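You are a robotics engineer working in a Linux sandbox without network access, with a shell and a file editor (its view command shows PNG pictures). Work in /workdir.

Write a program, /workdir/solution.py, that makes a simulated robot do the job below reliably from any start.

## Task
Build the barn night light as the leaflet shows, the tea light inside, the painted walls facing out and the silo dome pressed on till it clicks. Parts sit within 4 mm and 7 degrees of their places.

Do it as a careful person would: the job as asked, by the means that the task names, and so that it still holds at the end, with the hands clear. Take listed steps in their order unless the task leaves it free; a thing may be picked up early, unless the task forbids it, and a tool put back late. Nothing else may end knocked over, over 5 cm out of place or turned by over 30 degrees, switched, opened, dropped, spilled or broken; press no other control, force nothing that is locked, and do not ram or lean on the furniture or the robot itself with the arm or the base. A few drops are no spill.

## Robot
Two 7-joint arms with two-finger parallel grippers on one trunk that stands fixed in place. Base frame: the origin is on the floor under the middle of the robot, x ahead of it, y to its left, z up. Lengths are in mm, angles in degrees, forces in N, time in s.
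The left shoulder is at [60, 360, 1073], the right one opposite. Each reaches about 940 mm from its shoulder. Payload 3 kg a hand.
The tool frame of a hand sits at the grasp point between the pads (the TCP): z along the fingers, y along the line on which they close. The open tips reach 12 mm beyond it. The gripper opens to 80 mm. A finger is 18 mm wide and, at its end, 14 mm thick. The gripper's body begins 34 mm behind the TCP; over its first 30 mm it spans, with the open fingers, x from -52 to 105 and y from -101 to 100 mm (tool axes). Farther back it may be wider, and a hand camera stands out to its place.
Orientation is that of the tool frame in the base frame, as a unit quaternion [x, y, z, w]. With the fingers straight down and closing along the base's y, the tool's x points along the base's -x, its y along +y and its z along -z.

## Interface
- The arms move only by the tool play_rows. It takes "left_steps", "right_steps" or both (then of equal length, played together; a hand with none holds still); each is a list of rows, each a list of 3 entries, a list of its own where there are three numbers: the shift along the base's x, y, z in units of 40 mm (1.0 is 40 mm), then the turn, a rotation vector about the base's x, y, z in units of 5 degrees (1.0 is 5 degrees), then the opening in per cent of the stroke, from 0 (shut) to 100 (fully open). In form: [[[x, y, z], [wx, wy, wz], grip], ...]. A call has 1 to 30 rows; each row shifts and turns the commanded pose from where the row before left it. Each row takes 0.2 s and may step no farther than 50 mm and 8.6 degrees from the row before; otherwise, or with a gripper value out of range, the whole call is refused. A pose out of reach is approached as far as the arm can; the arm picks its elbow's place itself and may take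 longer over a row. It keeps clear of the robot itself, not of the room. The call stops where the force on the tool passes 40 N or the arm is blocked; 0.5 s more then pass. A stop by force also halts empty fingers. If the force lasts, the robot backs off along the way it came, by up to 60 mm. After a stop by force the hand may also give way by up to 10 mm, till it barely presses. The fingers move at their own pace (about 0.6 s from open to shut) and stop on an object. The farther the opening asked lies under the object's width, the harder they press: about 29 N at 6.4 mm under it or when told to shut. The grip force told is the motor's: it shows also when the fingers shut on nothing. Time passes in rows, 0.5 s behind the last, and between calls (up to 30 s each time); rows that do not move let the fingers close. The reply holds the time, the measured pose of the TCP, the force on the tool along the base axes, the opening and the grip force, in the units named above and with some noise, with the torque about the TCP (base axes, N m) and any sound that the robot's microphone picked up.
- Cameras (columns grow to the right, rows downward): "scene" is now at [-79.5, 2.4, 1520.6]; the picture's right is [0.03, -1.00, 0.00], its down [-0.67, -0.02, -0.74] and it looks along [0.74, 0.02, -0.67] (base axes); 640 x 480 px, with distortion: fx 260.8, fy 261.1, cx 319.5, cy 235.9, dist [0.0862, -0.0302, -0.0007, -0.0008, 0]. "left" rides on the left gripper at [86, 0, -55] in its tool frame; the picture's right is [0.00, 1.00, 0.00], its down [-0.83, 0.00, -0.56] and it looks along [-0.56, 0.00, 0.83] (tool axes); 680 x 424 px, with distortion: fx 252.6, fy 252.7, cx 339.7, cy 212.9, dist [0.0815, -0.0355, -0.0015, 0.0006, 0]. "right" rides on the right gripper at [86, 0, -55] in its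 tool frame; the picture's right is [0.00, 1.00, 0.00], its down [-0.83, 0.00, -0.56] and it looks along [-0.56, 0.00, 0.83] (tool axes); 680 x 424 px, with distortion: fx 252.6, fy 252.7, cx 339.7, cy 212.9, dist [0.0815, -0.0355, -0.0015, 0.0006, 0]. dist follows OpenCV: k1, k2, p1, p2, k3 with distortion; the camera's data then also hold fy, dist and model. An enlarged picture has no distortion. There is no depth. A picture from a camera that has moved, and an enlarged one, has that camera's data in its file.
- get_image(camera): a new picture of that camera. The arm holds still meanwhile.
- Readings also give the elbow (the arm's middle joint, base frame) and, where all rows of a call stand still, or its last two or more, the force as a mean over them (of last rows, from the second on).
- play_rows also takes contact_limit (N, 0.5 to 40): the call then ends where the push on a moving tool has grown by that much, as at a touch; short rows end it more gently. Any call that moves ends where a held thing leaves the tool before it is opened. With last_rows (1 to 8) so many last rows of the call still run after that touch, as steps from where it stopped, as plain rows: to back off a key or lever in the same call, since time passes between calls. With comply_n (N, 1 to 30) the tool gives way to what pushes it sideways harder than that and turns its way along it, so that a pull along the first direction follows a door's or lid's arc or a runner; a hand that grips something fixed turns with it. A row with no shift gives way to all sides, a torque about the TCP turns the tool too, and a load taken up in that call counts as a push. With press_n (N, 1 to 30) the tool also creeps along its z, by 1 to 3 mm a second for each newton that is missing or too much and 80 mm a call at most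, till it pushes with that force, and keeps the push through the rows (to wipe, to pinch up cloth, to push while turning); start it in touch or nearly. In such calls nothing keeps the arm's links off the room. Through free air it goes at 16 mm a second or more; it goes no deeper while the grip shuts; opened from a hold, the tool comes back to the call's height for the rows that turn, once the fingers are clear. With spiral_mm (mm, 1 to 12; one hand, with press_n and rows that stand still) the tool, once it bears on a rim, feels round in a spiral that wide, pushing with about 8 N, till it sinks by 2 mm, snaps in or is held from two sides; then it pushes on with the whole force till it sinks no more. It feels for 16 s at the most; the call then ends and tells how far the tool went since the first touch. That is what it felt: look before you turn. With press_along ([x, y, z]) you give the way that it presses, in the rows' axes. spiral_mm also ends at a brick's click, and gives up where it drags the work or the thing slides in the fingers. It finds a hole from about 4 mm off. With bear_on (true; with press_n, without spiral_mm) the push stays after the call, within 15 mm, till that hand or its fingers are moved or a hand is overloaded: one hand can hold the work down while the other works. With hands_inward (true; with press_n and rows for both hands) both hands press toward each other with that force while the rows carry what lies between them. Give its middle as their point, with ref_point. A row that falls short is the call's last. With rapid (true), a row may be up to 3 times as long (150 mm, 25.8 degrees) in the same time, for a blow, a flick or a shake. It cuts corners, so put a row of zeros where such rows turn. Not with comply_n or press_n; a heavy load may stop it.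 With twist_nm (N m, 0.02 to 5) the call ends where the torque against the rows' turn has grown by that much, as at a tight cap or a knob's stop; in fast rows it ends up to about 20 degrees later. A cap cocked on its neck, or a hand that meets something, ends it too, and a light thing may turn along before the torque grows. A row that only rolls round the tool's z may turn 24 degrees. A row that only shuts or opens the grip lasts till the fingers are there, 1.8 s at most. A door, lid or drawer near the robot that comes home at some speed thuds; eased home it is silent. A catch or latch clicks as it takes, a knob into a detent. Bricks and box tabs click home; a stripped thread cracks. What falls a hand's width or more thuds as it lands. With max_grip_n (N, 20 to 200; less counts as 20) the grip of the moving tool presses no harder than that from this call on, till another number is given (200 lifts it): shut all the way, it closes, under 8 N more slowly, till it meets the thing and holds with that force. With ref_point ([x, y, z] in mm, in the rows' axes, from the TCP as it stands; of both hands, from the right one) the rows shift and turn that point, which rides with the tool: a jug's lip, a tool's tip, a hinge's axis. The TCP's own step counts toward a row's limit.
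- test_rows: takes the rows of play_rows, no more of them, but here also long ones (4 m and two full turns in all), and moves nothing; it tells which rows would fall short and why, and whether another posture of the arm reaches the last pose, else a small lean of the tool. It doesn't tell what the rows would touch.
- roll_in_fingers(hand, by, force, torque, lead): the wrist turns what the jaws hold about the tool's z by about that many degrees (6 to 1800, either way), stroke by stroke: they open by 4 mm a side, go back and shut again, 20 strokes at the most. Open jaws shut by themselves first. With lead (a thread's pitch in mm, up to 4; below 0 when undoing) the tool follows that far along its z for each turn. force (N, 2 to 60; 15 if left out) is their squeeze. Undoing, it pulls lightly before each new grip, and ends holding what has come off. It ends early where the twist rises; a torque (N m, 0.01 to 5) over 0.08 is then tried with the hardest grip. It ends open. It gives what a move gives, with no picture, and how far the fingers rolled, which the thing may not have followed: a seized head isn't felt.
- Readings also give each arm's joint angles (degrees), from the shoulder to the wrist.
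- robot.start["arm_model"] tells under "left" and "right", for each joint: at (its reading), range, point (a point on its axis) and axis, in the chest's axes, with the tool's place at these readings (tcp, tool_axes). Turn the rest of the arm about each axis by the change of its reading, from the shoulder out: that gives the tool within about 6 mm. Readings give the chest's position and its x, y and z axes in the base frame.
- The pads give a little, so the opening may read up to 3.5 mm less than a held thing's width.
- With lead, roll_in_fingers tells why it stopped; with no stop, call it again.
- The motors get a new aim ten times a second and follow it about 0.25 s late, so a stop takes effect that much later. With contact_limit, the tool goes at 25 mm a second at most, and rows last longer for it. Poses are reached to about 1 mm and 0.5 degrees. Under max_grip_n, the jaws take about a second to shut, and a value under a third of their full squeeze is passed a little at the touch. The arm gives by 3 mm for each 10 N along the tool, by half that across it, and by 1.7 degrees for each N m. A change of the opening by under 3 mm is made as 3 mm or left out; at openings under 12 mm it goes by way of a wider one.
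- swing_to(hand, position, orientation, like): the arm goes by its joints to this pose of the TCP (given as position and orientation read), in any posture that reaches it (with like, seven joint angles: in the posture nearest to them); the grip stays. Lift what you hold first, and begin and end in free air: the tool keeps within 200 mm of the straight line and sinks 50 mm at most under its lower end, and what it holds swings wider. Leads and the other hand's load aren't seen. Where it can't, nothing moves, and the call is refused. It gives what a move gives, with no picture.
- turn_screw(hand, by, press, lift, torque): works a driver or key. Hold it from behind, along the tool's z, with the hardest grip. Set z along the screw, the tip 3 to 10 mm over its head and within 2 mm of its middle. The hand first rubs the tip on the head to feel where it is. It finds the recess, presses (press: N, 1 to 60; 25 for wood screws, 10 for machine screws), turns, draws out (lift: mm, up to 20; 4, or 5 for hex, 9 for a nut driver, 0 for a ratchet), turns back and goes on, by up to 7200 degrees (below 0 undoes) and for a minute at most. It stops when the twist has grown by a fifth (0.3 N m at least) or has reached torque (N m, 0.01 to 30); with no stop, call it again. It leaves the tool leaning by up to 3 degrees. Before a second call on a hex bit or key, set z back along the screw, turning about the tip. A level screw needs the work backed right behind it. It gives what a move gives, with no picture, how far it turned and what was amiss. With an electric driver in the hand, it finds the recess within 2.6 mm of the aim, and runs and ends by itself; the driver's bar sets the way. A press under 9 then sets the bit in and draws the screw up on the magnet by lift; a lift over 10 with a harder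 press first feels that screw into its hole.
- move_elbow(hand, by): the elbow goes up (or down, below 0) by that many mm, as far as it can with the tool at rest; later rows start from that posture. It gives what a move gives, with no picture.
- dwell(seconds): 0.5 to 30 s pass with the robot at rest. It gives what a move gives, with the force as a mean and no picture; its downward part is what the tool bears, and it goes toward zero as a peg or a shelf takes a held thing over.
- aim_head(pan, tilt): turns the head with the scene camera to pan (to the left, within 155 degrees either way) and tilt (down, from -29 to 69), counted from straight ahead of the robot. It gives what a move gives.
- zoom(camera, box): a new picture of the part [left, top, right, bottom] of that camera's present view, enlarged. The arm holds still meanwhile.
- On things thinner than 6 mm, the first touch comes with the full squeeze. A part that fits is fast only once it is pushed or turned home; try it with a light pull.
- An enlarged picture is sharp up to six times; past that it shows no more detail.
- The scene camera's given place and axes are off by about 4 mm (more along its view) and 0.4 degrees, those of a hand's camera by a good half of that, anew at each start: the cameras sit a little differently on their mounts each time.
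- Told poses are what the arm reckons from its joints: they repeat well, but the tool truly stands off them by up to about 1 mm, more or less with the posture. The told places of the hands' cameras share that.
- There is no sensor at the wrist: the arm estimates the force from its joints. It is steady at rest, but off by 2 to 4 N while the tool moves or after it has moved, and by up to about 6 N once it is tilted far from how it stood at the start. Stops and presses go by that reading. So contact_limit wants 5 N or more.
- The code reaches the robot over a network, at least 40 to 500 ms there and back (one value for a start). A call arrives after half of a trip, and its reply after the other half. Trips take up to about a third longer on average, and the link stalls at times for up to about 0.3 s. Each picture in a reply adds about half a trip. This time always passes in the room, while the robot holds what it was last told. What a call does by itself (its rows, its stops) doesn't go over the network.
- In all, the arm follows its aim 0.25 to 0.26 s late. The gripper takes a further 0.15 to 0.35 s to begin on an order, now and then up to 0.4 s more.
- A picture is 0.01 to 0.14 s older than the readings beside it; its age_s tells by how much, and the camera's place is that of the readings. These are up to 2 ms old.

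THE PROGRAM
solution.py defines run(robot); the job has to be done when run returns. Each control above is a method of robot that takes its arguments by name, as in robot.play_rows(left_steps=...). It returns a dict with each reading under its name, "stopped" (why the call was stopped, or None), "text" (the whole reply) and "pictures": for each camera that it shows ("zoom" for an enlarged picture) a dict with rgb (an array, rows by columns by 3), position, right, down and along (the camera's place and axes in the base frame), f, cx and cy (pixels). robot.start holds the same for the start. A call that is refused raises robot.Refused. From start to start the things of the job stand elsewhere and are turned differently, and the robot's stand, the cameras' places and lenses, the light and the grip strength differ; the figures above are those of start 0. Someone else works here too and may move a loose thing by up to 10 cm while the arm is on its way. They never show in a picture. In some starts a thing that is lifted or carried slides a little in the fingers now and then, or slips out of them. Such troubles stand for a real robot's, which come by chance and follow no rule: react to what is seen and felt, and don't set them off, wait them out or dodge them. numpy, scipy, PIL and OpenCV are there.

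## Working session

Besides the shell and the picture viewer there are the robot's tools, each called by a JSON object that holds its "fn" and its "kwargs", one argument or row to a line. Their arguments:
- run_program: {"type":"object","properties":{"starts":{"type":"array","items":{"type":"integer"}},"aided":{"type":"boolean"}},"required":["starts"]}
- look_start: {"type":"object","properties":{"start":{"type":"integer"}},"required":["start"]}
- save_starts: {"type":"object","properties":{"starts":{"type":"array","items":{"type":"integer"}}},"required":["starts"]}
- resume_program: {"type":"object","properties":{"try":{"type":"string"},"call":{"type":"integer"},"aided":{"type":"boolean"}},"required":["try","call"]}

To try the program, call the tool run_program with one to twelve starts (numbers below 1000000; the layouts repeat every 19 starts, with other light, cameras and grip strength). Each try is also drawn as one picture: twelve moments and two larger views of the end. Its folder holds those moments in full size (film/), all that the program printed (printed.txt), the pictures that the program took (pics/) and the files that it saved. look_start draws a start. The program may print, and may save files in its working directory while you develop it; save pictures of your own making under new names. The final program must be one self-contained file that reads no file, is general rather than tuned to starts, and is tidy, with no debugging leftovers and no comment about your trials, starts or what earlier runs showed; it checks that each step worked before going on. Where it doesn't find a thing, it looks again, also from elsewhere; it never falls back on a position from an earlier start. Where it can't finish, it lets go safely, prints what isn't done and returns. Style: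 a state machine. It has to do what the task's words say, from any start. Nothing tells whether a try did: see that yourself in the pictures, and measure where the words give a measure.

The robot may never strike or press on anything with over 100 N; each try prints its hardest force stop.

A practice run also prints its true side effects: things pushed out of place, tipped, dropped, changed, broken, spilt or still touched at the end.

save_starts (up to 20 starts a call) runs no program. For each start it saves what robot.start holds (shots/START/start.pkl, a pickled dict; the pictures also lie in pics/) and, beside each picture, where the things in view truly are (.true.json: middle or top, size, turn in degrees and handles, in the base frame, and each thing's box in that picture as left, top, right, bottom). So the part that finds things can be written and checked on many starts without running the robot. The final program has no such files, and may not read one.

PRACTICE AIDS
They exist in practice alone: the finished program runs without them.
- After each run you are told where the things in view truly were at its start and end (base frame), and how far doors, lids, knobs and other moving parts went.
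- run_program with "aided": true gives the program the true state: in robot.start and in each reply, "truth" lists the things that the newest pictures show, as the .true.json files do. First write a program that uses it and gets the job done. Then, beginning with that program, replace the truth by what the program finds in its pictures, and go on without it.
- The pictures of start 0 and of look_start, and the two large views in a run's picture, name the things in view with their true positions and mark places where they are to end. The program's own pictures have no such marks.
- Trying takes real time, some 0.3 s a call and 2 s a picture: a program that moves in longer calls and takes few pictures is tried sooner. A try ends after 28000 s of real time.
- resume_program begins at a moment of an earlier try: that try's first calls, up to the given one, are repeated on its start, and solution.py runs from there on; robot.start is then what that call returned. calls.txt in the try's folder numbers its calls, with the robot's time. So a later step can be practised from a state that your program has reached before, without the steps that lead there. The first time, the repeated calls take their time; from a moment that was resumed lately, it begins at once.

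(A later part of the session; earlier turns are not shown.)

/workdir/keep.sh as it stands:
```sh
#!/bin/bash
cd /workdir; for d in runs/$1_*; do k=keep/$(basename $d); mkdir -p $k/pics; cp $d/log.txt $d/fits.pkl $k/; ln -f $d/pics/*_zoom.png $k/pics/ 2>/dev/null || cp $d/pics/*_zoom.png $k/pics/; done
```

{"fn": "run_program", "kwargs": {
  "starts": [145,146,147,148,149,150,151,152,153,154,155,156]
}}

```text
start 145: the program ran to its end; ended at 1184 s after 547 calls; force stops 0; side effects: none; picture: runs/051_start145/film.png
truly, at the start (base frame, mm): barn base board middle [788.0, 106.0, 801.0], turned -79.0 degrees; barn gable middle [884.0, 525.0, 802.0], turned -87.0 degrees; barn gable middle [891.0, 397.0, 802.0], turned -87.0 degrees; barn side wall middle [814.0, 521.0, 780.0], turned -87.0 degrees; barn side wall middle [821.0, 393.0, 780.0], turned -87.0 degrees; plywood pine middle [742.0, 553.0, 791.0], turned -87.0 degrees; plywood pine middle [753.0, 353.0, 791.0], turned -87.0 degrees; plywood sunflower middle [746.0, 485.0, 782.0], turned -87.0 degrees; plywood sunflower middle [749.0, 421.0, 782.0], turned -87.0 degrees; picket fence middle [678.0, 532.0, 772.0], turned -87.0 degrees; picket fence middle [687.0, 368.0, 772.0], turned -87.0 degrees; battery tea light middle [625.0, 65.0, 757.0], turned -119.0 degrees; barn roof middle [886.0, -157.0, 777.0], turned -44.0 degrees; cupola middle [628.0, 138.0, 754.0], turned -85.0 degrees; heart finial middle [682.0, 450.0, 768.0], turned -87.0 degrees; silo ring middle [652.0, -20.0, 755.0], turned -64.0 degrees
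truly, at the end (base frame, mm): barn base board middle [690.0, 128.0, 801.0], turned -90.0 degrees; barn gable middle [756.0, 162.0, 806.0], turned 90.0 degrees; barn gable middle [668.0, 163.0, 806.0], turned -91.0 degrees; barn side wall middle [712.0, 207.0, 784.0], turned 180.0 degrees; barn side wall middle [711.0, 119.0, 784.0], turned 0.0 degrees; plywood pine middle [748.0, 256.0, 795.0], turned -91.0 degrees; plywood pine middle [747.0, -6.0, 795.0], turned -90.0 degrees; plywood sunflower middle [678.0, 253.0, 786.0], turned -90.0 degrees; plywood sunflower middle [675.0, 0.0, 786.0], turned -90.0 degrees; picket fence middle [623.0, 53.0, 776.0], turned -90.0 degrees; picket fence middle [624.0, 243.0, 776.0], turned -91.0 degrees; battery tea light middle [713.0, 162.0, 775.0], turned -118.0 degrees; barn roof middle [713.0, 163.0, 848.0], turned -90.0 degrees; cupola middle [713.0, 162.0, 890.0], turned -91.0 degrees; heart finial middle [713.0, 162.0, 914.0], turned -91.0 degrees; silo ring middle [722.0, 49.0, 777.0], turned -34.0 degrees
Trouble: the tea light is not where it was
The tea light is on the board.
The front gable is on the board.
The back gable is on the board.
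The left wall is on the board.
The right wall is on the board.
The roof is on the board.
The cupola is on the roof.
The heart is on the cupola.
The lower white ring is on the board.
The red ring is on the board.
The upper white ring is on the board.
The dome is on the board.
The left sunflower is on the board.
The right sunflower is on the board.
The right pine is on the board.
The left pine is on the board.
The left fence is on the board.
The right fence is on the board.
All parts are on.

start 146: the program ran to its end; ended at 1293 s after 583 calls; force stops 0; side effects: none; picture: runs/051_start146/film.png
truly, at the start (base frame, mm): barn base board middle [766.0, 22.0, 801.0], turned -83.0 degrees; barn gable middle [810.0, 443.0, 802.0], turned -84.0 degrees; barn gable middle [823.0, 316.0, 802.0], turned -84.0 degrees; barn side wall middle [740.0, 436.0, 780.0], turned -84.0 degrees; barn side wall middle [754.0, 309.0, 780.0], turned -84.0 degrees; plywood pine middle [667.0, 464.0, 791.0], turned -84.0 degrees; plywood pine middle [688.0, 265.0, 791.0], turned -84.0 degrees; plywood sunflower middle [674.0, 397.0, 782.0], turned -84.0 degrees; plywood sunflower middle [681.0, 333.0, 782.0], turned -84.0 degrees; picket fence middle [604.0, 440.0, 772.0], turned -84.0 degrees; picket fence middle [621.0, 276.0, 772.0], turned -84.0 degrees; battery tea light middle [616.0, -67.0, 757.0], turned -101.0 degrees; barn roof middle [838.0, -240.0, 777.0], turned -107.0 degrees; cupola middle [589.0, 122.0, 754.0], turned -116.0 degrees; heart finial middle [613.0, 358.0, 768.0], turned -84.0 degrees; silo ring middle [581.0, -178.0, 755.0], turned -64.0 degrees
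truly, at the end (base frame, mm): barn base board middle [652.0, 75.0, 801.0], turned -88.0 degrees; barn gable middle [717.0, 112.0, 806.0], turned 91.0 degrees; barn gable middle [629.0, 110.0, 806.0], turned -88.0 degrees; barn side wall middle [672.0, 155.0, 784.0], turned -179.0 degrees; barn side wall middle [675.0, 67.0, 784.0], turned 2.0 degrees; plywood pine middle [707.0, 205.0, 795.0], turned 92.0 degrees; plywood pine middle [715.0, -57.0, 795.0], turned -88.0 degrees; plywood sunflower middle [637.0, 200.0, 786.0], turned -88.0 degrees; plywood sunflower middle [642.0, -53.0, 786.0], turned -89.0 degrees; picket fence middle [589.0, -2.0, 776.0], turned -88.0 degrees; picket fence middle [583.0, 189.0, 776.0], turned -88.0 degrees; battery tea light middle [673.0, 111.0, 775.0], turned -77.0 degrees; barn roof middle [674.0, 111.0, 848.0], turned -88.0 degrees; cupola middle [674.0, 112.0, 890.0], turned -88.0 degrees; heart finial middle [674.0, 112.0, 914.0], turned -88.0 degrees; silo ring middle [687.0, -2.0, 837.0], turned -46.0 degrees
Trouble: stopped in row 9 (left hand): the held thing left the tool; the commanded pose is now the measured one
The tea light is on the board.
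The front gable is on the board.
The back gable is on the board.
The left wall is on the board.
The right wall is on the board.
The roof is on the board.
The cupola is on the roof.
The heart is on the cupola.
The lower white ring is on the board.
The red ring is on the board.
The upper white ring is on the board.
The dome is on the board.
The left sunflower is on the board.
The right sunflower is on the board.
The right pine is on the board.
Trouble: stopped in row 10 (left hand): the held thing left the tool; the commanded pose is now the measured one
The left pine is on the board.
The left fence is on the board.
The right fence is on the board.
All parts are on.

start 147: the program ran to its end; ended at 1068 s after 530 calls; force stops 0; side effects: none; picture: runs/051_start147/film.png
truly, at the start (base frame, mm): barn base board middle [814.0, 88.0, 801.0], turned -78.0 degrees; barn gable middle [883.0, 491.0, 802.0], turned -82.0 degrees; barn gable middle [900.0, 365.0, 802.0], turned -82.0 degrees; barn side wall middle [813.0, 482.0, 780.0], turned -82.0 degrees; barn side wall middle [831.0, 355.0, 780.0], turned -82.0 degrees; plywood pine middle [739.0, 508.0, 791.0], turned -82.0 degrees; plywood pine middle [766.0, 310.0, 791.0], turned -82.0 degrees; plywood sunflower middle [748.0, 441.0, 782.0], turned -82.0 degrees; plywood sunflower middle [757.0, 377.0, 782.0], turned -82.0 degrees; picket fence middle [677.0, 482.0, 772.0], turned -82.0 degrees; picket fence middle [699.0, 319.0, 772.0], turned -82.0 degrees; battery tea light middle [629.0, 28.0, 757.0], turned -72.0 degrees; barn roof middle [882.0, -186.0, 777.0], turned -90.0 degrees; cupola middle [611.0, 105.0, 754.0], turned -90.0 degrees; heart finial middle [688.0,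 400.0, 768.0], turned -82.0 degrees; silo ring middle [668.0, -111.0, 755.0], turned -99.0 degrees
truly, at the end (base frame, mm): barn base board middle [681.0, 113.0, 801.0], turned -91.0 degrees; barn gable middle [747.0, 147.0, 806.0], turned 89.0 degrees; barn gable middle [659.0, 148.0, 806.0], turned -91.0 degrees; barn side wall middle [703.0, 192.0, 784.0], turned 179.0 degrees; barn side wall middle [702.0, 104.0, 784.0], turned -1.0 degrees; plywood pine middle [740.0, 240.0, 795.0], turned -91.0 degrees; plywood pine middle [737.0, -22.0, 795.0], turned -90.0 degrees; plywood sunflower middle [670.0, 238.0, 786.0], turned -90.0 degrees; plywood sunflower middle [665.0, -15.0, 786.0], turned -90.0 degrees; picket fence middle [614.0, 39.0, 776.0], turned -90.0 degrees; picket fence middle [615.0, 229.0, 776.0], turned -91.0 degrees; battery tea light middle [704.0, 147.0, 775.0], turned 2.0 degrees; barn roof middle [704.0, 148.0, 848.0], turned -91.0 degrees; cupola middle [704.0, 148.0, 890.0], turned -91.0 degrees; heart finial middle [704.0, 149.0, 914.0], turned -91.0 degrees; silo ring middle [712.0, 35.0, 777.0], turned -55.0 degrees
The tea light is on the board.
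The front gable is on the board.
The back gable is on the board.
The left wall is on the board.
The right wall is on the board.
The roof is on the board.
The cupola is on the roof.
The heart is on the cupola.
The lower white ring is on the board.
The red ring is on the board.
The upper white ring is on the board.
The dome is on the board.
The left sunflower is on the board.
The right sunflower is on the board.
The right pine is on the board.
The left pine is on the board.
The left fence is on the board.
The right fence is on the board.
All parts are on.

start 148: the program ran to its end; ended at 1168 s after 508 calls; force stops 0; side effects: none; picture: runs/051_start148/film.png
truly, at the start (base frame, mm): barn base board middle [762.0, 26.0, 801.0], turned -83.0 degrees; barn gable middle [960.0, 407.0, 802.0], turned -117.0 degrees; barn gable middle [902.0, 293.0, 802.0], turned -117.0 degrees; barn side wall middle [898.0, 438.0, 780.0], turned -117.0 degrees; barn side wall middle [840.0, 324.0, 780.0], turned -117.0 degrees; plywood pine middle [852.0, 502.0, 791.0], turned -117.0 degrees; plywood pine middle [761.0, 324.0, 791.0], turned -117.0 degrees; plywood sunflower middle [821.0, 442.0, 782.0], turned -117.0 degrees; plywood sunflower middle [792.0, 384.0, 782.0], turned -117.0 degrees; picket fence middle [786.0, 516.0, 772.0], turned -117.0 degrees; picket fence middle [711.0, 369.0, 772.0], turned -117.0 degrees; battery tea light middle [602.0, -57.0, 757.0], turned -79.0 degrees; barn roof middle [941.0, -237.0, 777.0], turned -101.0 degrees; cupola middle [600.0, 148.0, 754.0], turned -86.0 degrees; heart finial middle [749.0, 442.0, 768.0], turned -117.0 degrees; silo ring middle [596.0, -150.0, 755.0], turned -120.0 degrees
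truly, at the end (base frame, mm): barn base board middle [673.0, 87.0, 801.0], turned -95.0 degrees; barn gable middle [742.0, 115.0, 806.0], turned 85.0 degrees; barn gable middle [654.0, 123.0, 806.0], turned -95.0 degrees; barn side wall middle [702.0, 163.0, 784.0], turned 174.0 degrees; barn side wall middle [694.0, 76.0, 784.0], turned -5.0 degrees; plywood pine middle [742.0, 209.0, 795.0], turned -95.0 degrees; plywood pine middle [719.0, -52.0, 795.0], turned -95.0 degrees; plywood sunflower middle [672.0, 212.0, 786.0], turned -95.0 degrees; plywood sunflower middle [647.0, -39.0, 786.0], turned -95.0 degrees; picket fence middle [601.0, 18.0, 776.0], turned -95.0 degrees; picket fence middle [618.0, 207.0, 776.0], turned -95.0 degrees; battery tea light middle [699.0, 119.0, 775.0], turned -69.0 degrees; barn roof middle [698.0, 119.0, 848.0], turned -95.0 degrees; cupola middle [698.0, 119.0, 890.0], turned -95.0 degrees; heart finial middle [698.0, 118.0, 914.0], turned -95.0 degrees; silo ring middle [698.0, 6.0, 777.0], turned -125.0 degrees
The tea light is on the board.
The front gable is on the board.
The back gable is on the board.
The left wall is on the board.
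The right wall is on the board.
The roof is on the board.
The cupola is on the roof.
The heart is on the cupola.
The lower white ring is on the board.
The red ring is on the board.
The upper white ring is on the board.
The dome is on the board.
The left sunflower is on the board.
The right sunflower is on the board.
The right pine is on the board.
The left pine is on the board.
The left fence is on the board.
The right fence is on the board.
All parts are on.

start 149: the program ran to its end; ended at 1332 s after 610 calls; force stops 0; side effects: none; picture: runs/051_start149/film.png
truly, at the start (base frame, mm): barn base board middle [823.0, 11.0, 801.0], turned -92.0 degrees; barn gable middle [827.0, 443.0, 802.0], turned -77.0 degrees; barn gable middle [855.0, 318.0, 802.0], turned -77.0 degrees; barn side wall middle [759.0, 428.0, 780.0], turned -77.0 degrees; barn side wall middle [787.0, 303.0, 780.0], turned -77.0 degrees; plywood pine middle [683.0, 448.0, 791.0], turned -77.0 degrees; plywood pine middle [727.0, 253.0, 791.0], turned -77.0 degrees; plywood sunflower middle [698.0, 381.0, 782.0], turned -77.0 degrees; plywood sunflower middle [712.0, 319.0, 782.0], turned -77.0 degrees; picket fence middle [623.0, 416.0, 772.0], turned -77.0 degrees; picket fence middle [659.0, 256.0, 772.0], turned -77.0 degrees; battery tea light middle [674.0, -5.0, 757.0], turned -96.0 degrees; barn roof middle [868.0, -262.0, 777.0], turned -70.0 degrees; cupola middle [609.0, 70.0, 754.0], turned -93.0 degrees; heart finial middle [641.0, 336.0, 768.0], turned -77.0 degrees; silo ring middle [631.0, -78.0, 755.0], turned -69.0 degrees
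truly, at the end (base frame, mm): barn base board middle [643.0, 50.0, 801.0], turned -94.0 degrees; barn gable middle [711.0, 81.0, 806.0], turned 86.0 degrees; barn gable middle [623.0, 86.0, 806.0], turned -93.0 degrees; barn side wall middle [670.0, 127.0, 784.0], turned 176.0 degrees; barn side wall middle [665.0, 39.0, 784.0], turned -3.0 degrees; plywood pine middle [709.0, 174.0, 795.0], turned -93.0 degrees; plywood pine middle [693.0, -88.0, 795.0], turned -93.0 degrees; plywood sunflower middle [639.0, 175.0, 786.0], turned -93.0 degrees; plywood sunflower middle [622.0, -77.0, 786.0], turned -93.0 degrees; picket fence middle [573.0, -21.0, 776.0], turned -94.0 degrees; picket fence middle [585.0, 168.0, 776.0], turned -93.0 degrees; battery tea light middle [667.0, 84.0, 775.0], turned -149.0 degrees; barn roof middle [668.0, 83.0, 848.0], turned -93.0 degrees; cupola middle [668.0, 84.0, 890.0], turned -93.0 degrees; heart finial middle [669.0, 84.0, 914.0], turned -93.0 degrees; silo ring middle [670.0, -30.0, 837.0], turned -58.0 degrees
The tea light is on the board.
The front gable is on the board.
The back gable is on the board.
The left wall is on the board.
The right wall is on the board.
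The roof is on the board.
The cupola is on the roof.
The heart is on the cupola.
The lower white ring is on the board.
The red ring is on the board.
The upper white ring is on the board.
The dome is on the board.
The left sunflower is on the board.
The right sunflower is on the board.
The right pine is on the board.
Trouble: stopped in row 7 (left hand): the held thing left the tool; the commanded pose is now the measured one
The left pine is on the board.
The left fence is on the board.
The right fence is on the board.
All parts are on.

start 150: the program ran to its end; ended at 1395 s after 642 calls; force stops 0; side effects: none; picture: runs/051_start150/film.png
truly, at the start (base frame, mm): barn base board middle [811.0, 93.0, 801.0], turned -98.0 degrees; barn gable middle [822.0, 546.0, 802.0], turned -74.0 degrees; barn gable middle [857.0, 423.0, 802.0], turned -74.0 degrees; barn side wall middle [754.0, 527.0, 780.0], turned -74.0 degrees; barn side wall middle [790.0, 404.0, 780.0], turned -74.0 degrees; plywood pine middle [677.0, 542.0, 791.0], turned -74.0 degrees; plywood pine middle [733.0, 350.0, 791.0], turned -74.0 degrees; plywood sunflower middle [696.0, 477.0, 782.0], turned -74.0 degrees; plywood sunflower middle [714.0, 415.0, 782.0], turned -74.0 degrees; picket fence middle [620.0, 507.0, 772.0], turned -74.0 degrees; picket fence middle [665.0, 349.0, 772.0], turned -74.0 degrees; battery tea light middle [628.0, 50.0, 757.0], turned -64.0 degrees; barn roof middle [914.0, -172.0, 777.0], turned -109.0 degrees; cupola middle [645.0, 114.0, 754.0], turned -75.0 degrees; heart finial middle [643.0, 428.0, 768.0], turned -74.0 degrees; silo ring middle [603.0, -62.0, 755.0], turned -88.0 degrees
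truly, at the end (base frame, mm): barn base board middle [721.0, 119.0, 801.0], turned -106.0 degrees; barn gable middle [794.0, 134.0, 806.0], turned 73.0 degrees; barn gable middle [710.0, 159.0, 806.0], turned -106.0 degrees; barn side wall middle [764.0, 189.0, 784.0], turned 164.0 degrees; barn side wall middle [740.0, 104.0, 784.0], turned -16.0 degrees; plywood pine middle [813.0, 226.0, 795.0], turned -106.0 degrees; plywood pine middle [740.0, -26.0, 795.0], turned -106.0 degrees; plywood sunflower middle [745.0, 243.0, 786.0], turned -106.0 degrees; plywood sunflower middle [672.0, 0.0, 786.0], turned -106.0 degrees; picket fence middle [637.0, 65.0, 776.0], turned -106.0 degrees; picket fence middle [690.0, 248.0, 776.0], turned -106.0 degrees; battery tea light middle [752.0, 146.0, 775.0], turned 24.0 degrees; barn roof middle [752.0, 147.0, 848.0], turned -106.0 degrees; cupola middle [752.0, 146.0, 890.0], turned -107.0 degrees; heart finial middle [752.0, 146.0, 914.0], turned -107.0 degrees; silo ring middle [730.0, 35.0, 777.0], turned -95.0 degrees
The tea light is on the board.
The front gable is on the board.
The back gable is on the board.
The left wall is on the board.
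The right wall is on the board.
The roof is on the board.
The cupola is on the roof.
The heart is on the cupola.
Trouble: stopped in row 8 (right hand): the held thing left the tool; the commanded pose is now the measured one
Trouble: stopped in row 6 (right hand): the held thing left the tool; the commanded pose is now the measured one
The lower white ring is on the board.
The red ring is on the board.
The upper white ring is on the board.
Trouble: stopped in row 6 (right hand): the held thing left the tool; the commanded pose is now the measured one
The dome is on the board.
The left sunflower is on the board.
The right sunflower is on the board.
The right pine is on the board.
The left pine is on the board.
The left fence is on the board.
The right fence is on the board.
All parts are on.

start 151: the program ran to its end; ended at 1054 s after 512 calls; force stops 0; side effects: none; picture: runs/051_start151/film.png
truly, at the start (base frame, mm): barn base board middle [819.0, 17.0, 801.0], turned -94.0 degrees; barn gable middle [839.0, 437.0, 802.0], turned -90.0 degrees; barn gable middle [838.0, 309.0, 802.0], turned -90.0 degrees; barn side wall middle [769.0, 437.0, 780.0], turned -90.0 degrees; barn side wall middle [768.0, 309.0, 780.0], turned -90.0 degrees; plywood pine middle [699.0, 473.0, 791.0], turned -90.0 degrees; plywood pine middle [698.0, 273.0, 791.0], turned -90.0 degrees; plywood sunflower middle [698.0, 405.0, 782.0], turned -90.0 degrees; plywood sunflower middle [698.0, 341.0, 782.0], turned -90.0 degrees; picket fence middle [634.0, 456.0, 772.0], turned -90.0 degrees; picket fence middle [633.0, 292.0, 772.0], turned -90.0 degrees; battery tea light middle [620.0, 32.0, 757.0], turned -99.0 degrees; barn roof middle [862.0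, -254.0, 777.0], turned -82.0 degrees; cupola middle [671.0, 117.0, 754.0], turned -114.0 degrees; heart finial middle [633.0, 374.0, 768.0], turned -90.0 degrees; silo ring middle [635.0, -194.0, 755.0], turned -88.0 degrees
truly, at the end (base frame, mm): barn base board middle [664.0, 88.0, 801.0], turned -89.0 degrees; barn gable middle [730.0, 124.0, 806.0], turned 91.0 degrees; barn gable middle [641.0, 123.0, 806.0], turned -89.0 degrees; barn side wall middle [685.0, 167.0, 784.0], turned -180.0 degrees; barn side wall middle [686.0, 80.0, 784.0], turned 1.0 degrees; plywood pine middle [720.0, 217.0, 795.0], turned -89.0 degrees; plywood pine middle [723.0, -45.0, 795.0], turned -89.0 degrees; plywood sunflower middle [650.0, 213.0, 786.0], turned -89.0 degrees; plywood sunflower middle [651.0, -40.0, 786.0], turned -89.0 degrees; picket fence middle [599.0, 13.0, 776.0], turned -90.0 degrees; picket fence middle [597.0, 202.0, 776.0], turned -89.0 degrees; battery tea light middle [686.0, 123.0, 775.0], turned 36.0 degrees; barn roof middle [686.0, 124.0, 848.0], turned -89.0 degrees; cupola middle [686.0, 123.0, 890.0], turned -89.0 degrees; heart finial middle [686.0, 123.0, 914.0], turned -89.0 degrees; silo ring middle [697.0, 10.0, 837.0], turned -58.0 degrees
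The tea light is on the board.
Trouble: the cupola faces another way
The front gable is on the board.
The back gable is on the board.
The left wall is on the board.
The right wall is on the board.
The roof is on the board.
The cupola is on the roof.
The heart is on the cupola.
The lower white ring is on the board.
The red ring is on the board.
The upper white ring is on the board.
The dome is on the board.
The left sunflower is on the board.
The right sunflower is on the board.
The right pine is on the board.
The left pine is on the board.
The left fence is on the board.
The right fence is on the board.
All parts are on.

start 152: the program ran to its end; ended at 1232 s after 530 calls; force stops 0; side effects: none; picture: runs/051_start152/film.png
truly, at the start (base frame, mm): barn base board middle [803.0, 5.0, 801.0], turned -101.0 degrees; barn gable middle [842.0, 392.0, 802.0], turned -98.0 degrees; barn gable middle [824.0, 265.0, 802.0], turned -98.0 degrees; barn side wall middle [772.0, 401.0, 780.0], turned -98.0 degrees; barn side wall middle [755.0, 275.0, 780.0], turned -98.0 degrees; plywood pine middle [708.0, 447.0, 791.0], turned -98.0 degrees; plywood pine middle [681.0, 248.0, 791.0], turned -98.0 degrees; plywood sunflower middle [699.0, 379.0, 782.0], turned -98.0 degrees; plywood sunflower middle [690.0, 316.0, 782.0], turned -98.0 degrees; picket fence middle [641.0, 437.0, 772.0], turned -98.0 degrees; picket fence middle [619.0, 275.0, 772.0], turned -98.0 degrees; battery tea light middle [650.0, 13.0, 757.0], turned -92.0 degrees; barn roof middle [928.0, -264.0, 777.0], turned -87.0 degrees; cupola middle [629.0, 112.0, 754.0], turned -85.0 degrees; heart finial middle [630.0, 356.0, 768.0], turned -98.0 degrees; silo ring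 middle [646.0, -196.0, 755.0], turned -85.0 degrees
truly, at the end (base frame, mm): barn base board middle [663.0, 63.0, 801.0], turned -98.0 degrees; barn gable middle [733.0, 89.0, 806.0], turned 82.0 degrees; barn gable middle [646.0, 101.0, 806.0], turned -98.0 degrees; barn side wall middle [695.0, 139.0, 784.0], turned 172.0 degrees; barn side wall middle [683.0, 51.0, 784.0], turned -8.0 degrees; plywood pine middle [738.0, 182.0, 795.0], turned -98.0 degrees; plywood pine middle [702.0, -78.0, 795.0], turned -98.0 degrees; plywood sunflower middle [668.0, 189.0, 786.0], turned -98.0 degrees; plywood sunflower middle [632.0, -62.0, 786.0], turned -98.0 degrees; picket fence middle [587.0, -2.0, 776.0], turned -98.0 degrees; picket fence middle [613.0, 187.0, 776.0], turned -98.0 degrees; battery tea light middle [690.0, 95.0, 775.0], turned -12.0 degrees; barn roof middle [690.0, 95.0, 848.0], turned -98.0 degrees; cupola middle [690.0, 96.0, 890.0], turned -99.0 degrees; heart finial middle [690.0, 95.0, 914.0], turned -99.0 degrees; silo ring middle [684.0, -19.0, 837.0], turned -64.0 degrees
The tea light is on the board.
The front gable is on the board.
The back gable is on the board.
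The left wall is on the board.
The right wall is on the board.
The roof is on the board.
The cupola is on the roof.
The heart is on the cupola.
The lower white ring is on the board.
The red ring is on the board.
The upper white ring is on the board.
The dome is on the board.
The left sunflower is on the board.
The right sunflower is on the board.
The right pine is on the board.
The left pine is on the board.
The left fence is on the board.
The right fence is on the board.
All parts are on.

start 153: the program ran to its end; ended at 1035 s after 531 calls; force stops 0; side effects: none; picture: runs/051_start153/film.png
truly, at the start (base frame, mm): barn base board middle [776.0, -32.0, 801.0], turned -104.0 degrees; barn gable middle [838.0, 434.0, 802.0], turned -72.0 degrees; barn gable middle [879.0, 312.0, 802.0], turned -72.0 degrees; barn side wall middle [772.0, 412.0, 780.0], turned -72.0 degrees; barn side wall middle [812.0, 290.0, 780.0], turned -72.0 degrees; plywood pine middle [694.0, 424.0, 791.0], turned -72.0 degrees; plywood pine middle [757.0, 234.0, 791.0], turned -72.0 degrees; plywood sunflower middle [715.0, 359.0, 782.0], turned -72.0 degrees; plywood sunflower middle [736.0, 298.0, 782.0], turned -72.0 degrees; picket fence middle [638.0, 386.0, 772.0], turned -72.0 degrees; picket fence middle [690.0, 230.0, 772.0], turned -72.0 degrees; battery tea light middle [592.0, -27.0, 757.0], turned -120.0 degrees; barn roof middle [863.0, -307.0, 777.0], turned -82.0 degrees; cupola middle [620.0, 73.0, 754.0], turned -114.0 degrees; heart finial middle [664.0, 308.0, 768.0], turned -72.0 degrees; silo ring middle [617.0, -265.0, 755.0], turned -97.0 degrees
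truly, at the end (base frame, mm): barn base board middle [634.0, 24.0, 801.0], turned -96.0 degrees; barn gable middle [703.0, 51.0, 806.0], turned 84.0 degrees; barn gable middle [616.0, 61.0, 806.0], turned -96.0 degrees; barn side wall middle [664.0, 100.0, 784.0], turned 173.0 degrees; barn side wall middle [655.0, 13.0, 784.0], turned -6.0 degrees; plywood pine middle [705.0, 145.0, 795.0], turned -96.0 degrees; plywood pine middle [677.0, -116.0, 795.0], turned -96.0 degrees; plywood sunflower middle [635.0, 150.0, 786.0], turned -96.0 degrees; plywood sunflower middle [606.0, -102.0, 786.0], turned -96.0 degrees; picket fence middle [560.0, -44.0, 776.0], turned -96.0 degrees; picket fence middle [581.0, 146.0, 776.0], turned -96.0 degrees; battery tea light middle [660.0, 56.0, 775.0], turned 160.0 degrees; barn roof middle [660.0, 56.0, 848.0], turned -96.0 degrees; cupola middle [660.0, 57.0, 890.0], turned -96.0 degrees; heart finial middle [660.0, 57.0, 914.0], turned -96.0 degrees; silo ring middle [658.0, -57.0, 777.0], turned -60.0 degrees
The tea light is on the board.
The front gable is on the board.
Trouble: the cupola faces another way
The back gable is on the board.
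The left wall is on the board.
The right wall is on the board.
The roof is on the board.
Trouble: the cupola is not where it was
The cupola is on the roof.
The heart is on the cupola.
The lower white ring is on the board.
The red ring is on the board.
The upper white ring is on the board.
The dome is on the board.
The left sunflower is on the board.
The right sunflower is on the board.
The right pine is on the board.
The left pine is on the board.
The left fence is on the board.
The right fence is on the board.
All parts are on.

start 154: the program ran to its end; ended at 1181 s after 520 calls; force stops 0; side effects: none; picture: runs/051_start154/film.png
truly, at the start (base frame, mm): barn base board middle [764.0, -34.0, 801.0], turned -89.0 degrees; barn gable middle [816.0, 376.0, 802.0], turned -96.0 degrees; barn gable middle [803.0, 248.0, 802.0], turned -96.0 degrees; barn side wall middle [746.0, 382.0, 780.0], turned -96.0 degrees; barn side wall middle [734.0, 255.0, 780.0], turned -96.0 degrees; plywood pine middle [680.0, 425.0, 791.0], turned -96.0 degrees; plywood pine middle [661.0, 226.0, 791.0], turned -96.0 degrees; plywood sunflower middle [673.0, 357.0, 782.0], turned -96.0 degrees; plywood sunflower middle [667.0, 294.0, 782.0], turned -96.0 degrees; picket fence middle [614.0, 413.0, 772.0], turned -96.0 degrees; picket fence middle [598.0, 250.0, 772.0], turned -96.0 degrees; battery tea light middle [607.0, -44.0, 757.0], turned -66.0 degrees; barn roof middle [891.0, -311.0, 777.0], turned -77.0 degrees; cupola middle [632.0, 151.0, 754.0], turned -120.0 degrees; heart finial middle [606.0, 332.0, 768.0], turned -96.0 degrees; silo ring middle [603.0, -171.0, 755.0], turned -66.0 degrees
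truly, at the end (base frame, mm): barn base board middle [639.0, 42.0, 801.0], turned -94.0 degrees; barn gable middle [708.0, 73.0, 806.0], turned 86.0 degrees; barn gable middle [619.0, 79.0, 806.0], turned -94.0 degrees; barn side wall middle [666.0, 120.0, 784.0], turned 176.0 degrees; barn side wall middle [661.0, 32.0, 784.0], turned -4.0 degrees; plywood pine middle [705.0, 167.0, 795.0], turned -94.0 degrees; plywood pine middle [689.0, -95.0, 795.0], turned -94.0 degrees; plywood sunflower middle [636.0, 168.0, 786.0], turned -94.0 degrees; plywood sunflower middle [617.0, -84.0, 786.0], turned -94.0 degrees; picket fence middle [569.0, -28.0, 776.0], turned -94.0 degrees; picket fence middle [581.0, 161.0, 776.0], turned -94.0 degrees; battery tea light middle [664.0, 75.0, 775.0], turned 5.0 degrees; barn roof middle [664.0, 76.0, 848.0], turned -94.0 degrees; cupola middle [664.0, 76.0, 890.0], turned -94.0 degrees; heart finial middle [664.0, 77.0, 914.0], turned -94.0 degrees; silo ring middle [667.0, -38.0, 777.0], turned -25.0 degrees
The tea light is on the board.
The front gable is on the board.
The back gable is on the board.
The left wall is on the board.
The right wall is on the board.
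The roof is on the board.
The cupola is on the roof.
The heart is on the cupola.
The lower white ring is on the board.
The red ring is on the board.
The upper white ring is on the board.
The dome is on the board.
The left sunflower is on the board.
The right sunflower is on the board.
The right pine is on the board.
The left pine is on the board.
The left fence is on the board.
The right fence is on the board.
All parts are on.

start 155: the program ran to its end; ended at 1094 s after 504 calls; force stops 0; side effects: none; picture: runs/051_start155/film.png
truly, at the start (base frame, mm): barn base board middle [775.0, 23.0, 801.0], turned -97.0 degrees; barn gable middle [859.0, 478.0, 802.0], turned -66.0 degrees; barn gable middle [911.0, 361.0, 802.0], turned -66.0 degrees; barn side wall middle [795.0, 450.0, 780.0], turned -66.0 degrees; barn side wall middle [847.0, 333.0, 780.0], turned -66.0 degrees; plywood pine middle [717.0, 454.0, 791.0], turned -66.0 degrees; plywood pine middle [798.0, 272.0, 791.0], turned -66.0 degrees; plywood sunflower middle [744.0, 392.0, 782.0], turned -66.0 degrees; plywood sunflower middle [770.0, 334.0, 782.0], turned -66.0 degrees; picket fence middle [665.0, 412.0, 772.0], turned -66.0 degrees; picket fence middle [731.0, 262.0, 772.0], turned -66.0 degrees; battery tea light middle [624.0, -102.0, 757.0], turned -78.0 degrees; barn roof middle [845.0, -256.0, 777.0], turned -64.0 degrees; cupola middle [629.0, 34.0, 754.0], turned -81.0 degrees; heart finial middle [698.0, 337.0, 768.0], turned -66.0 degrees; silo ring middle [605.0, -207.0, 755.0], turned -53.0 degrees
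truly, at the end (base frame, mm): barn base board middle [692.0, 44.0, 801.0], turned -113.0 degrees; barn gable middle [767.0, 51.0, 806.0], turned 67.0 degrees; barn gable middle [686.0, 85.0, 806.0], turned -113.0 degrees; barn side wall middle [743.0, 108.0, 784.0], turned 158.0 degrees; barn side wall middle [709.0, 27.0, 784.0], turned -23.0 degrees; plywood pine middle [795.0, 140.0, 795.0], turned -113.0 degrees; plywood pine middle [694.0, -102.0, 795.0], turned -113.0 degrees; plywood sunflower middle [730.0, 164.0, 786.0], turned -113.0 degrees; plywood sunflower middle [630.0, -68.0, 786.0], turned -113.0 degrees; picket fence middle [602.0, 0.0, 776.0], turned -113.0 degrees; picket fence middle [676.0, 176.0, 776.0], turned -113.0 degrees; battery tea light middle [725.0, 68.0, 775.0], turned -70.0 degrees; barn roof middle [726.0, 68.0, 848.0], turned -113.0 degrees; cupola middle [726.0, 67.0, 890.0], turned -113.0 degrees; heart finial middle [726.0, 67.0, 914.0], turned -113.0 degrees; silo ring middle [692.0, -41.0, 777.0], turned -31.0 degrees
The tea light is on the board.
The front gable is on the board.
The back gable is on the board.
The left wall is on the board.
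The right wall is on the board.
The roof is on the board.
The cupola is on the roof.
The heart is on the cupola.
The lower white ring is on the board.
The red ring is on the board.
The upper white ring is on the board.
The dome is on the board.
The left sunflower is on the board.
The right sunflower is on the board.
The right pine is on the board.
The left pine is on the board.
The left fence is on the board.
The right fence is on the board.
All parts are on.

start 156: the program ran to its end; ended at 1448 s after 498 calls; force stops 0; side effects: barn cupola on the floor; picture: runs/051_start156/film.png
truly, at the start (base frame, mm): barn base board middle [823.0, 68.0, 801.0], turned -66.0 degrees; barn gable middle [908.0, 464.0, 802.0], turned -94.0 degrees; barn gable middle [899.0, 337.0, 802.0], turned -94.0 degrees; barn side wall middle [838.0, 469.0, 780.0], turned -94.0 degrees; barn side wall middle [830.0, 341.0, 780.0], turned -94.0 degrees; plywood pine middle [770.0, 509.0, 791.0], turned -94.0 degrees; plywood pine middle [757.0, 310.0, 791.0], turned -94.0 degrees; plywood sunflower middle [766.0, 442.0, 782.0], turned -94.0 degrees; plywood sunflower middle [762.0, 378.0, 782.0], turned -94.0 degrees; picket fence middle [704.0, 496.0, 772.0], turned -94.0 degrees; picket fence middle [694.0, 332.0, 772.0], turned -94.0 degrees; battery tea light middle [585.0, 25.0, 757.0], turned -89.0 degrees; barn roof middle [846.0, -227.0, 777.0], turned -82.0 degrees; cupola middle [610.0, 215.0, 754.0], turned -95.0 degrees; heart finial middle [699.0, 414.0, 768.0], turned -94.0 degrees; silo ring middle [630.0, -194.0, 755.0], turned -80.0 degrees
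truly, at the end (base frame, mm): barn base board middle [673.0, 116.0, 801.0], turned -85.0 degrees; barn gable middle [736.0, 157.0, 806.0], turned 95.0 degrees; barn gable middle [648.0, 149.0, 806.0], turned -85.0 degrees; barn side wall middle [688.0, 197.0, 784.0], turned -176.0 degrees; barn side wall middle [695.0, 109.0, 784.0], turned 5.0 degrees; plywood pine middle [765.0, 531.0, 791.0], turned -95.0 degrees; plywood pine middle [746.0, 333.0, 791.0], turned -96.0 degrees; plywood sunflower middle [759.0, 464.0, 782.0], turned -94.0 degrees; plywood sunflower middle [753.0, 401.0, 782.0], turned -96.0 degrees; picket fence middle [699.0, 520.0, 772.0], turned -95.0 degrees; picket fence middle [683.0, 358.0, 772.0], turned -96.0 degrees; battery tea light middle [692.0, 152.0, 775.0], turned -7.0 degrees; barn roof middle [693.0, 153.0, 848.0], turned -85.0 degrees; cupola middle [1009.0, -454.0, 16.0], turned 179.0 degrees; heart finial middle [691.0, 439.0, 768.0], turned -96.0 degrees; silo ring middle [630.0, -194.0, 755.0], turned -80.0 degrees
The tea light is on the board.
The front gable is on the board.
The back gable is on the board.
The left wall is on the board.
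The right wall is on the board.
Trouble: stopped in row 6 (right hand): the held thing left the tool; the commanded pose is now the measured one
Trouble: stopped in row 5 (right hand): the held thing left the tool; the commanded pose is now the measured one
The roof is on the board.
Trouble: stopped in row 3 (right hand): the held thing left the tool; the commanded pose is now the measured one
Trouble: cannot find the cupola
Trouble: cannot find the cupola
Not done: cupola, heart, lower white ring, red ring, upper white ring, dome, left sunflower, right sunflower, right pine, left pine, left fence, right fence
```

View /workdir/runs/051_start156/film.png

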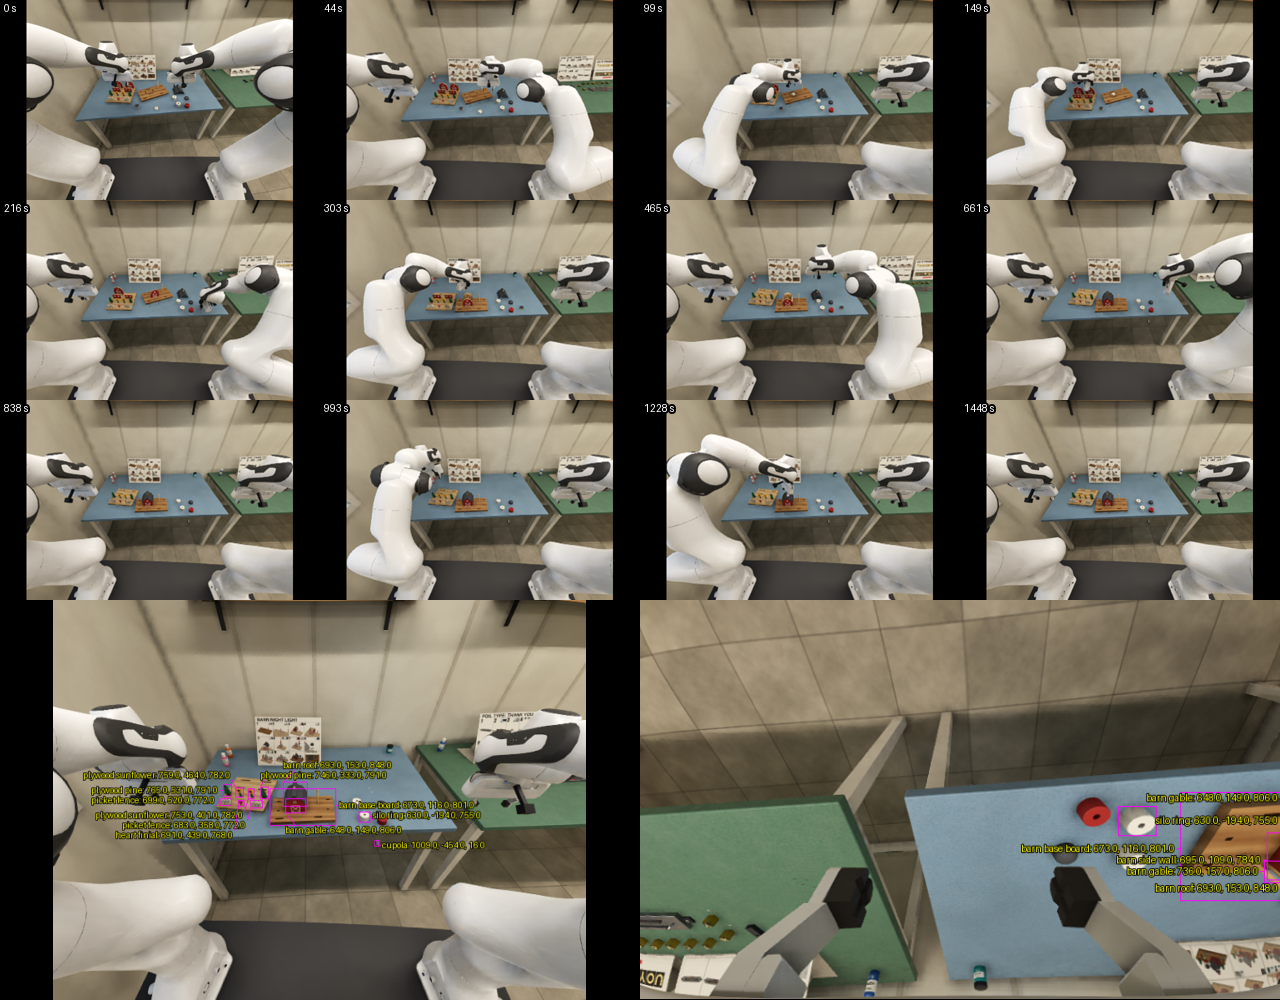

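```bash
cd /workdir && cat lg.sh && ls runs/051_start156 && grep -n "left the tool" runs/051_start156/calls.txt | cut -c1-250
```

```text
#!/bin/bash
# lg.sh RUNDIR from to  : compact log between call numbers
awk -v a=$2 -v b=$3 '{n=substr($1,2)+0; if(n>=a&&n<=b)print}' runs/$1/log.txt | sed -E 's/ q \[[^]]*\]//; s/play_ //; s/ +/ /g; s/\[ /[/g; s/the force on the tool changed by as much as was asked/TOUCH/' | grep -v " zoom " | cut -c1-${4:-200}
calls.txt
film
film.png
pics
printed.txt
solution.py
```

```bash
cd /workdir && ./keep.sh 051 >/dev/null 2>&1; head -5 runs/051_start156/calls.txt | cut -c1-250; awk '{n=$1+0; if(n>=270&&n<=400)print}' runs/051_start156/calls.txt | cut -c1-170 | head -140; ls runs/051_start156/pics | wc -l; ls runs/051_start156/film
```

```text
1 1.6 s swing_to
2 4.4 s swing_to
3 5.6 s aim_head
4 5.8 s zoom
5 14.1 s play_rows
270 609.7 s play_rows
271 611.5 s play_rows
272 611.7 s zoom
273 617.7 s play_rows
274 619.0 s swing_to
275 620.2 s aim_head
276 620.4 s zoom
277 625.6 s play_rows
278 627.3 s play_rows
279 627.5 s zoom
280 629.8 s play_rows
281 630.0 s zoom
282 632.6 s play_rows
283 634.1 s play_rows
284 636.1 s play_rows
285 638.0 s play_rows
286 640.3 s play_rows
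287 641.8 s play_rows
288 643.3 s play_rows
289 645.8 s play_rows
290 649.9 s play_rows
291 650.9 s swing_to
292 652.1 s aim_head
293 652.2 s zoom
294 655.9 s play_rows
295 656.1 s zoom
296 660.7 s play_rows
297 660.9 s zoom
298 664.6 s play_rows
299 664.8 s zoom
300 675.1 s move_elbow
301 681.8 s play_rows
302 682.6 s play_rows
303 682.8 s zoom
304 687.4 s play_rows
305 687.6 s zoom
306 691.4 s play_rows
307 691.6 s zoom
308 699.0 s move_elbow
309 705.7 s play_rows
310 706.6 s play_rows
311 706.8 s zoom
312 711.3 s play_rows
313 711.5 s zoom
314 715.3 s play_rows
315 715.5 s zoom
316 725.1 s move_elbow
317 731.8 s play_rows
318 732.7 s play_rows
319 732.8 s zoom
320 737.4 s play_rows
321 737.6 s zoom
322 741.4 s play_rows
323 741.6 s zoom
324 759.3 s play_rows
325 760.2 s play_rows
326 760.4 s zoom
327 765.0 s play_rows
328 765.2 s zoom
329 768.9 s play_rows
330 769.1 s zoom
331 786.6 s play_rows
332 787.5 s play_rows
333 787.7 s zoom
334 792.3 s play_rows
335 792.5 s zoom
336 796.2 s play_rows
337 796.4 s zoom
338 812.7 s play_rows
339 813.6 s play_rows
340 813.8 s zoom
341 818.4 s play_rows
342 818.6 s zoom
343 822.4 s play_rows
344 822.6 s zoom
345 837.6 s play_rows
346 838.6 s swing_to
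347 843.3 s play_rows
348 843.5 s zoom
349 844.6 s move_elbow
350 849.1 s play_rows
351 849.3 s zoom
352 851.0 s move_elbow
353 854.7 s play_rows
354 854.9 s zoom
355 873.2 s play_rows
356 874.1 s play_rows
357 874.2 s zoom
358 878.9 s play_rows
359 879.0 s zoom
360 882.8 s play_rows
361 883.0 s zoom
362 901.7 s play_rows
363 902.6 s play_rows
364 902.8 s zoom
365 907.4 s play_rows
366 907.6 s zoom
367 911.4 s play_rows
368 911.6 s zoom
369 933.1 s play_rows
370 934.0 s play_rows
371 934.2 s zoom
372 938.8 s play_rows
373 939.0 s zoom
374 942.8 s play_rows
375 943.0 s zoom
376 964.8 s play_rows
377 965.7 s play_rows
378 965.8 s zoom
379 970.4 s play_rows
380 970.6 s zoom
381 974.4 s play_rows
382 974.6 s zoom
383 992.8 s play_rows
384 993.6 s play_rows
385 993.8 s zoom
386 998.4 s play_rows
387 998.6 s zoom
388 1002.4 s play_rows
389 1002.6 s zoom
390 1025.1 s play_rows
391 1026.2 s swing_to
392 1027.4 s aim_head
393 1027.6 s zoom
394 1031.2 s play_rows
395 1031.4 s zoom
396 1036.0 s play_rows
397 1036.2 s zoom
398 1040.0 s play_rows
399 1040.2 s zoom
400 1050.5 s move_elbow
304
00_0s.png
01_44s.png
02_99s.png
03_149s.png
04_216s.png
05_303s.png
06_465s.png
07_661s.png
08_838s.png
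09_993s.png
10_1228s.png
11_1448s.png
```

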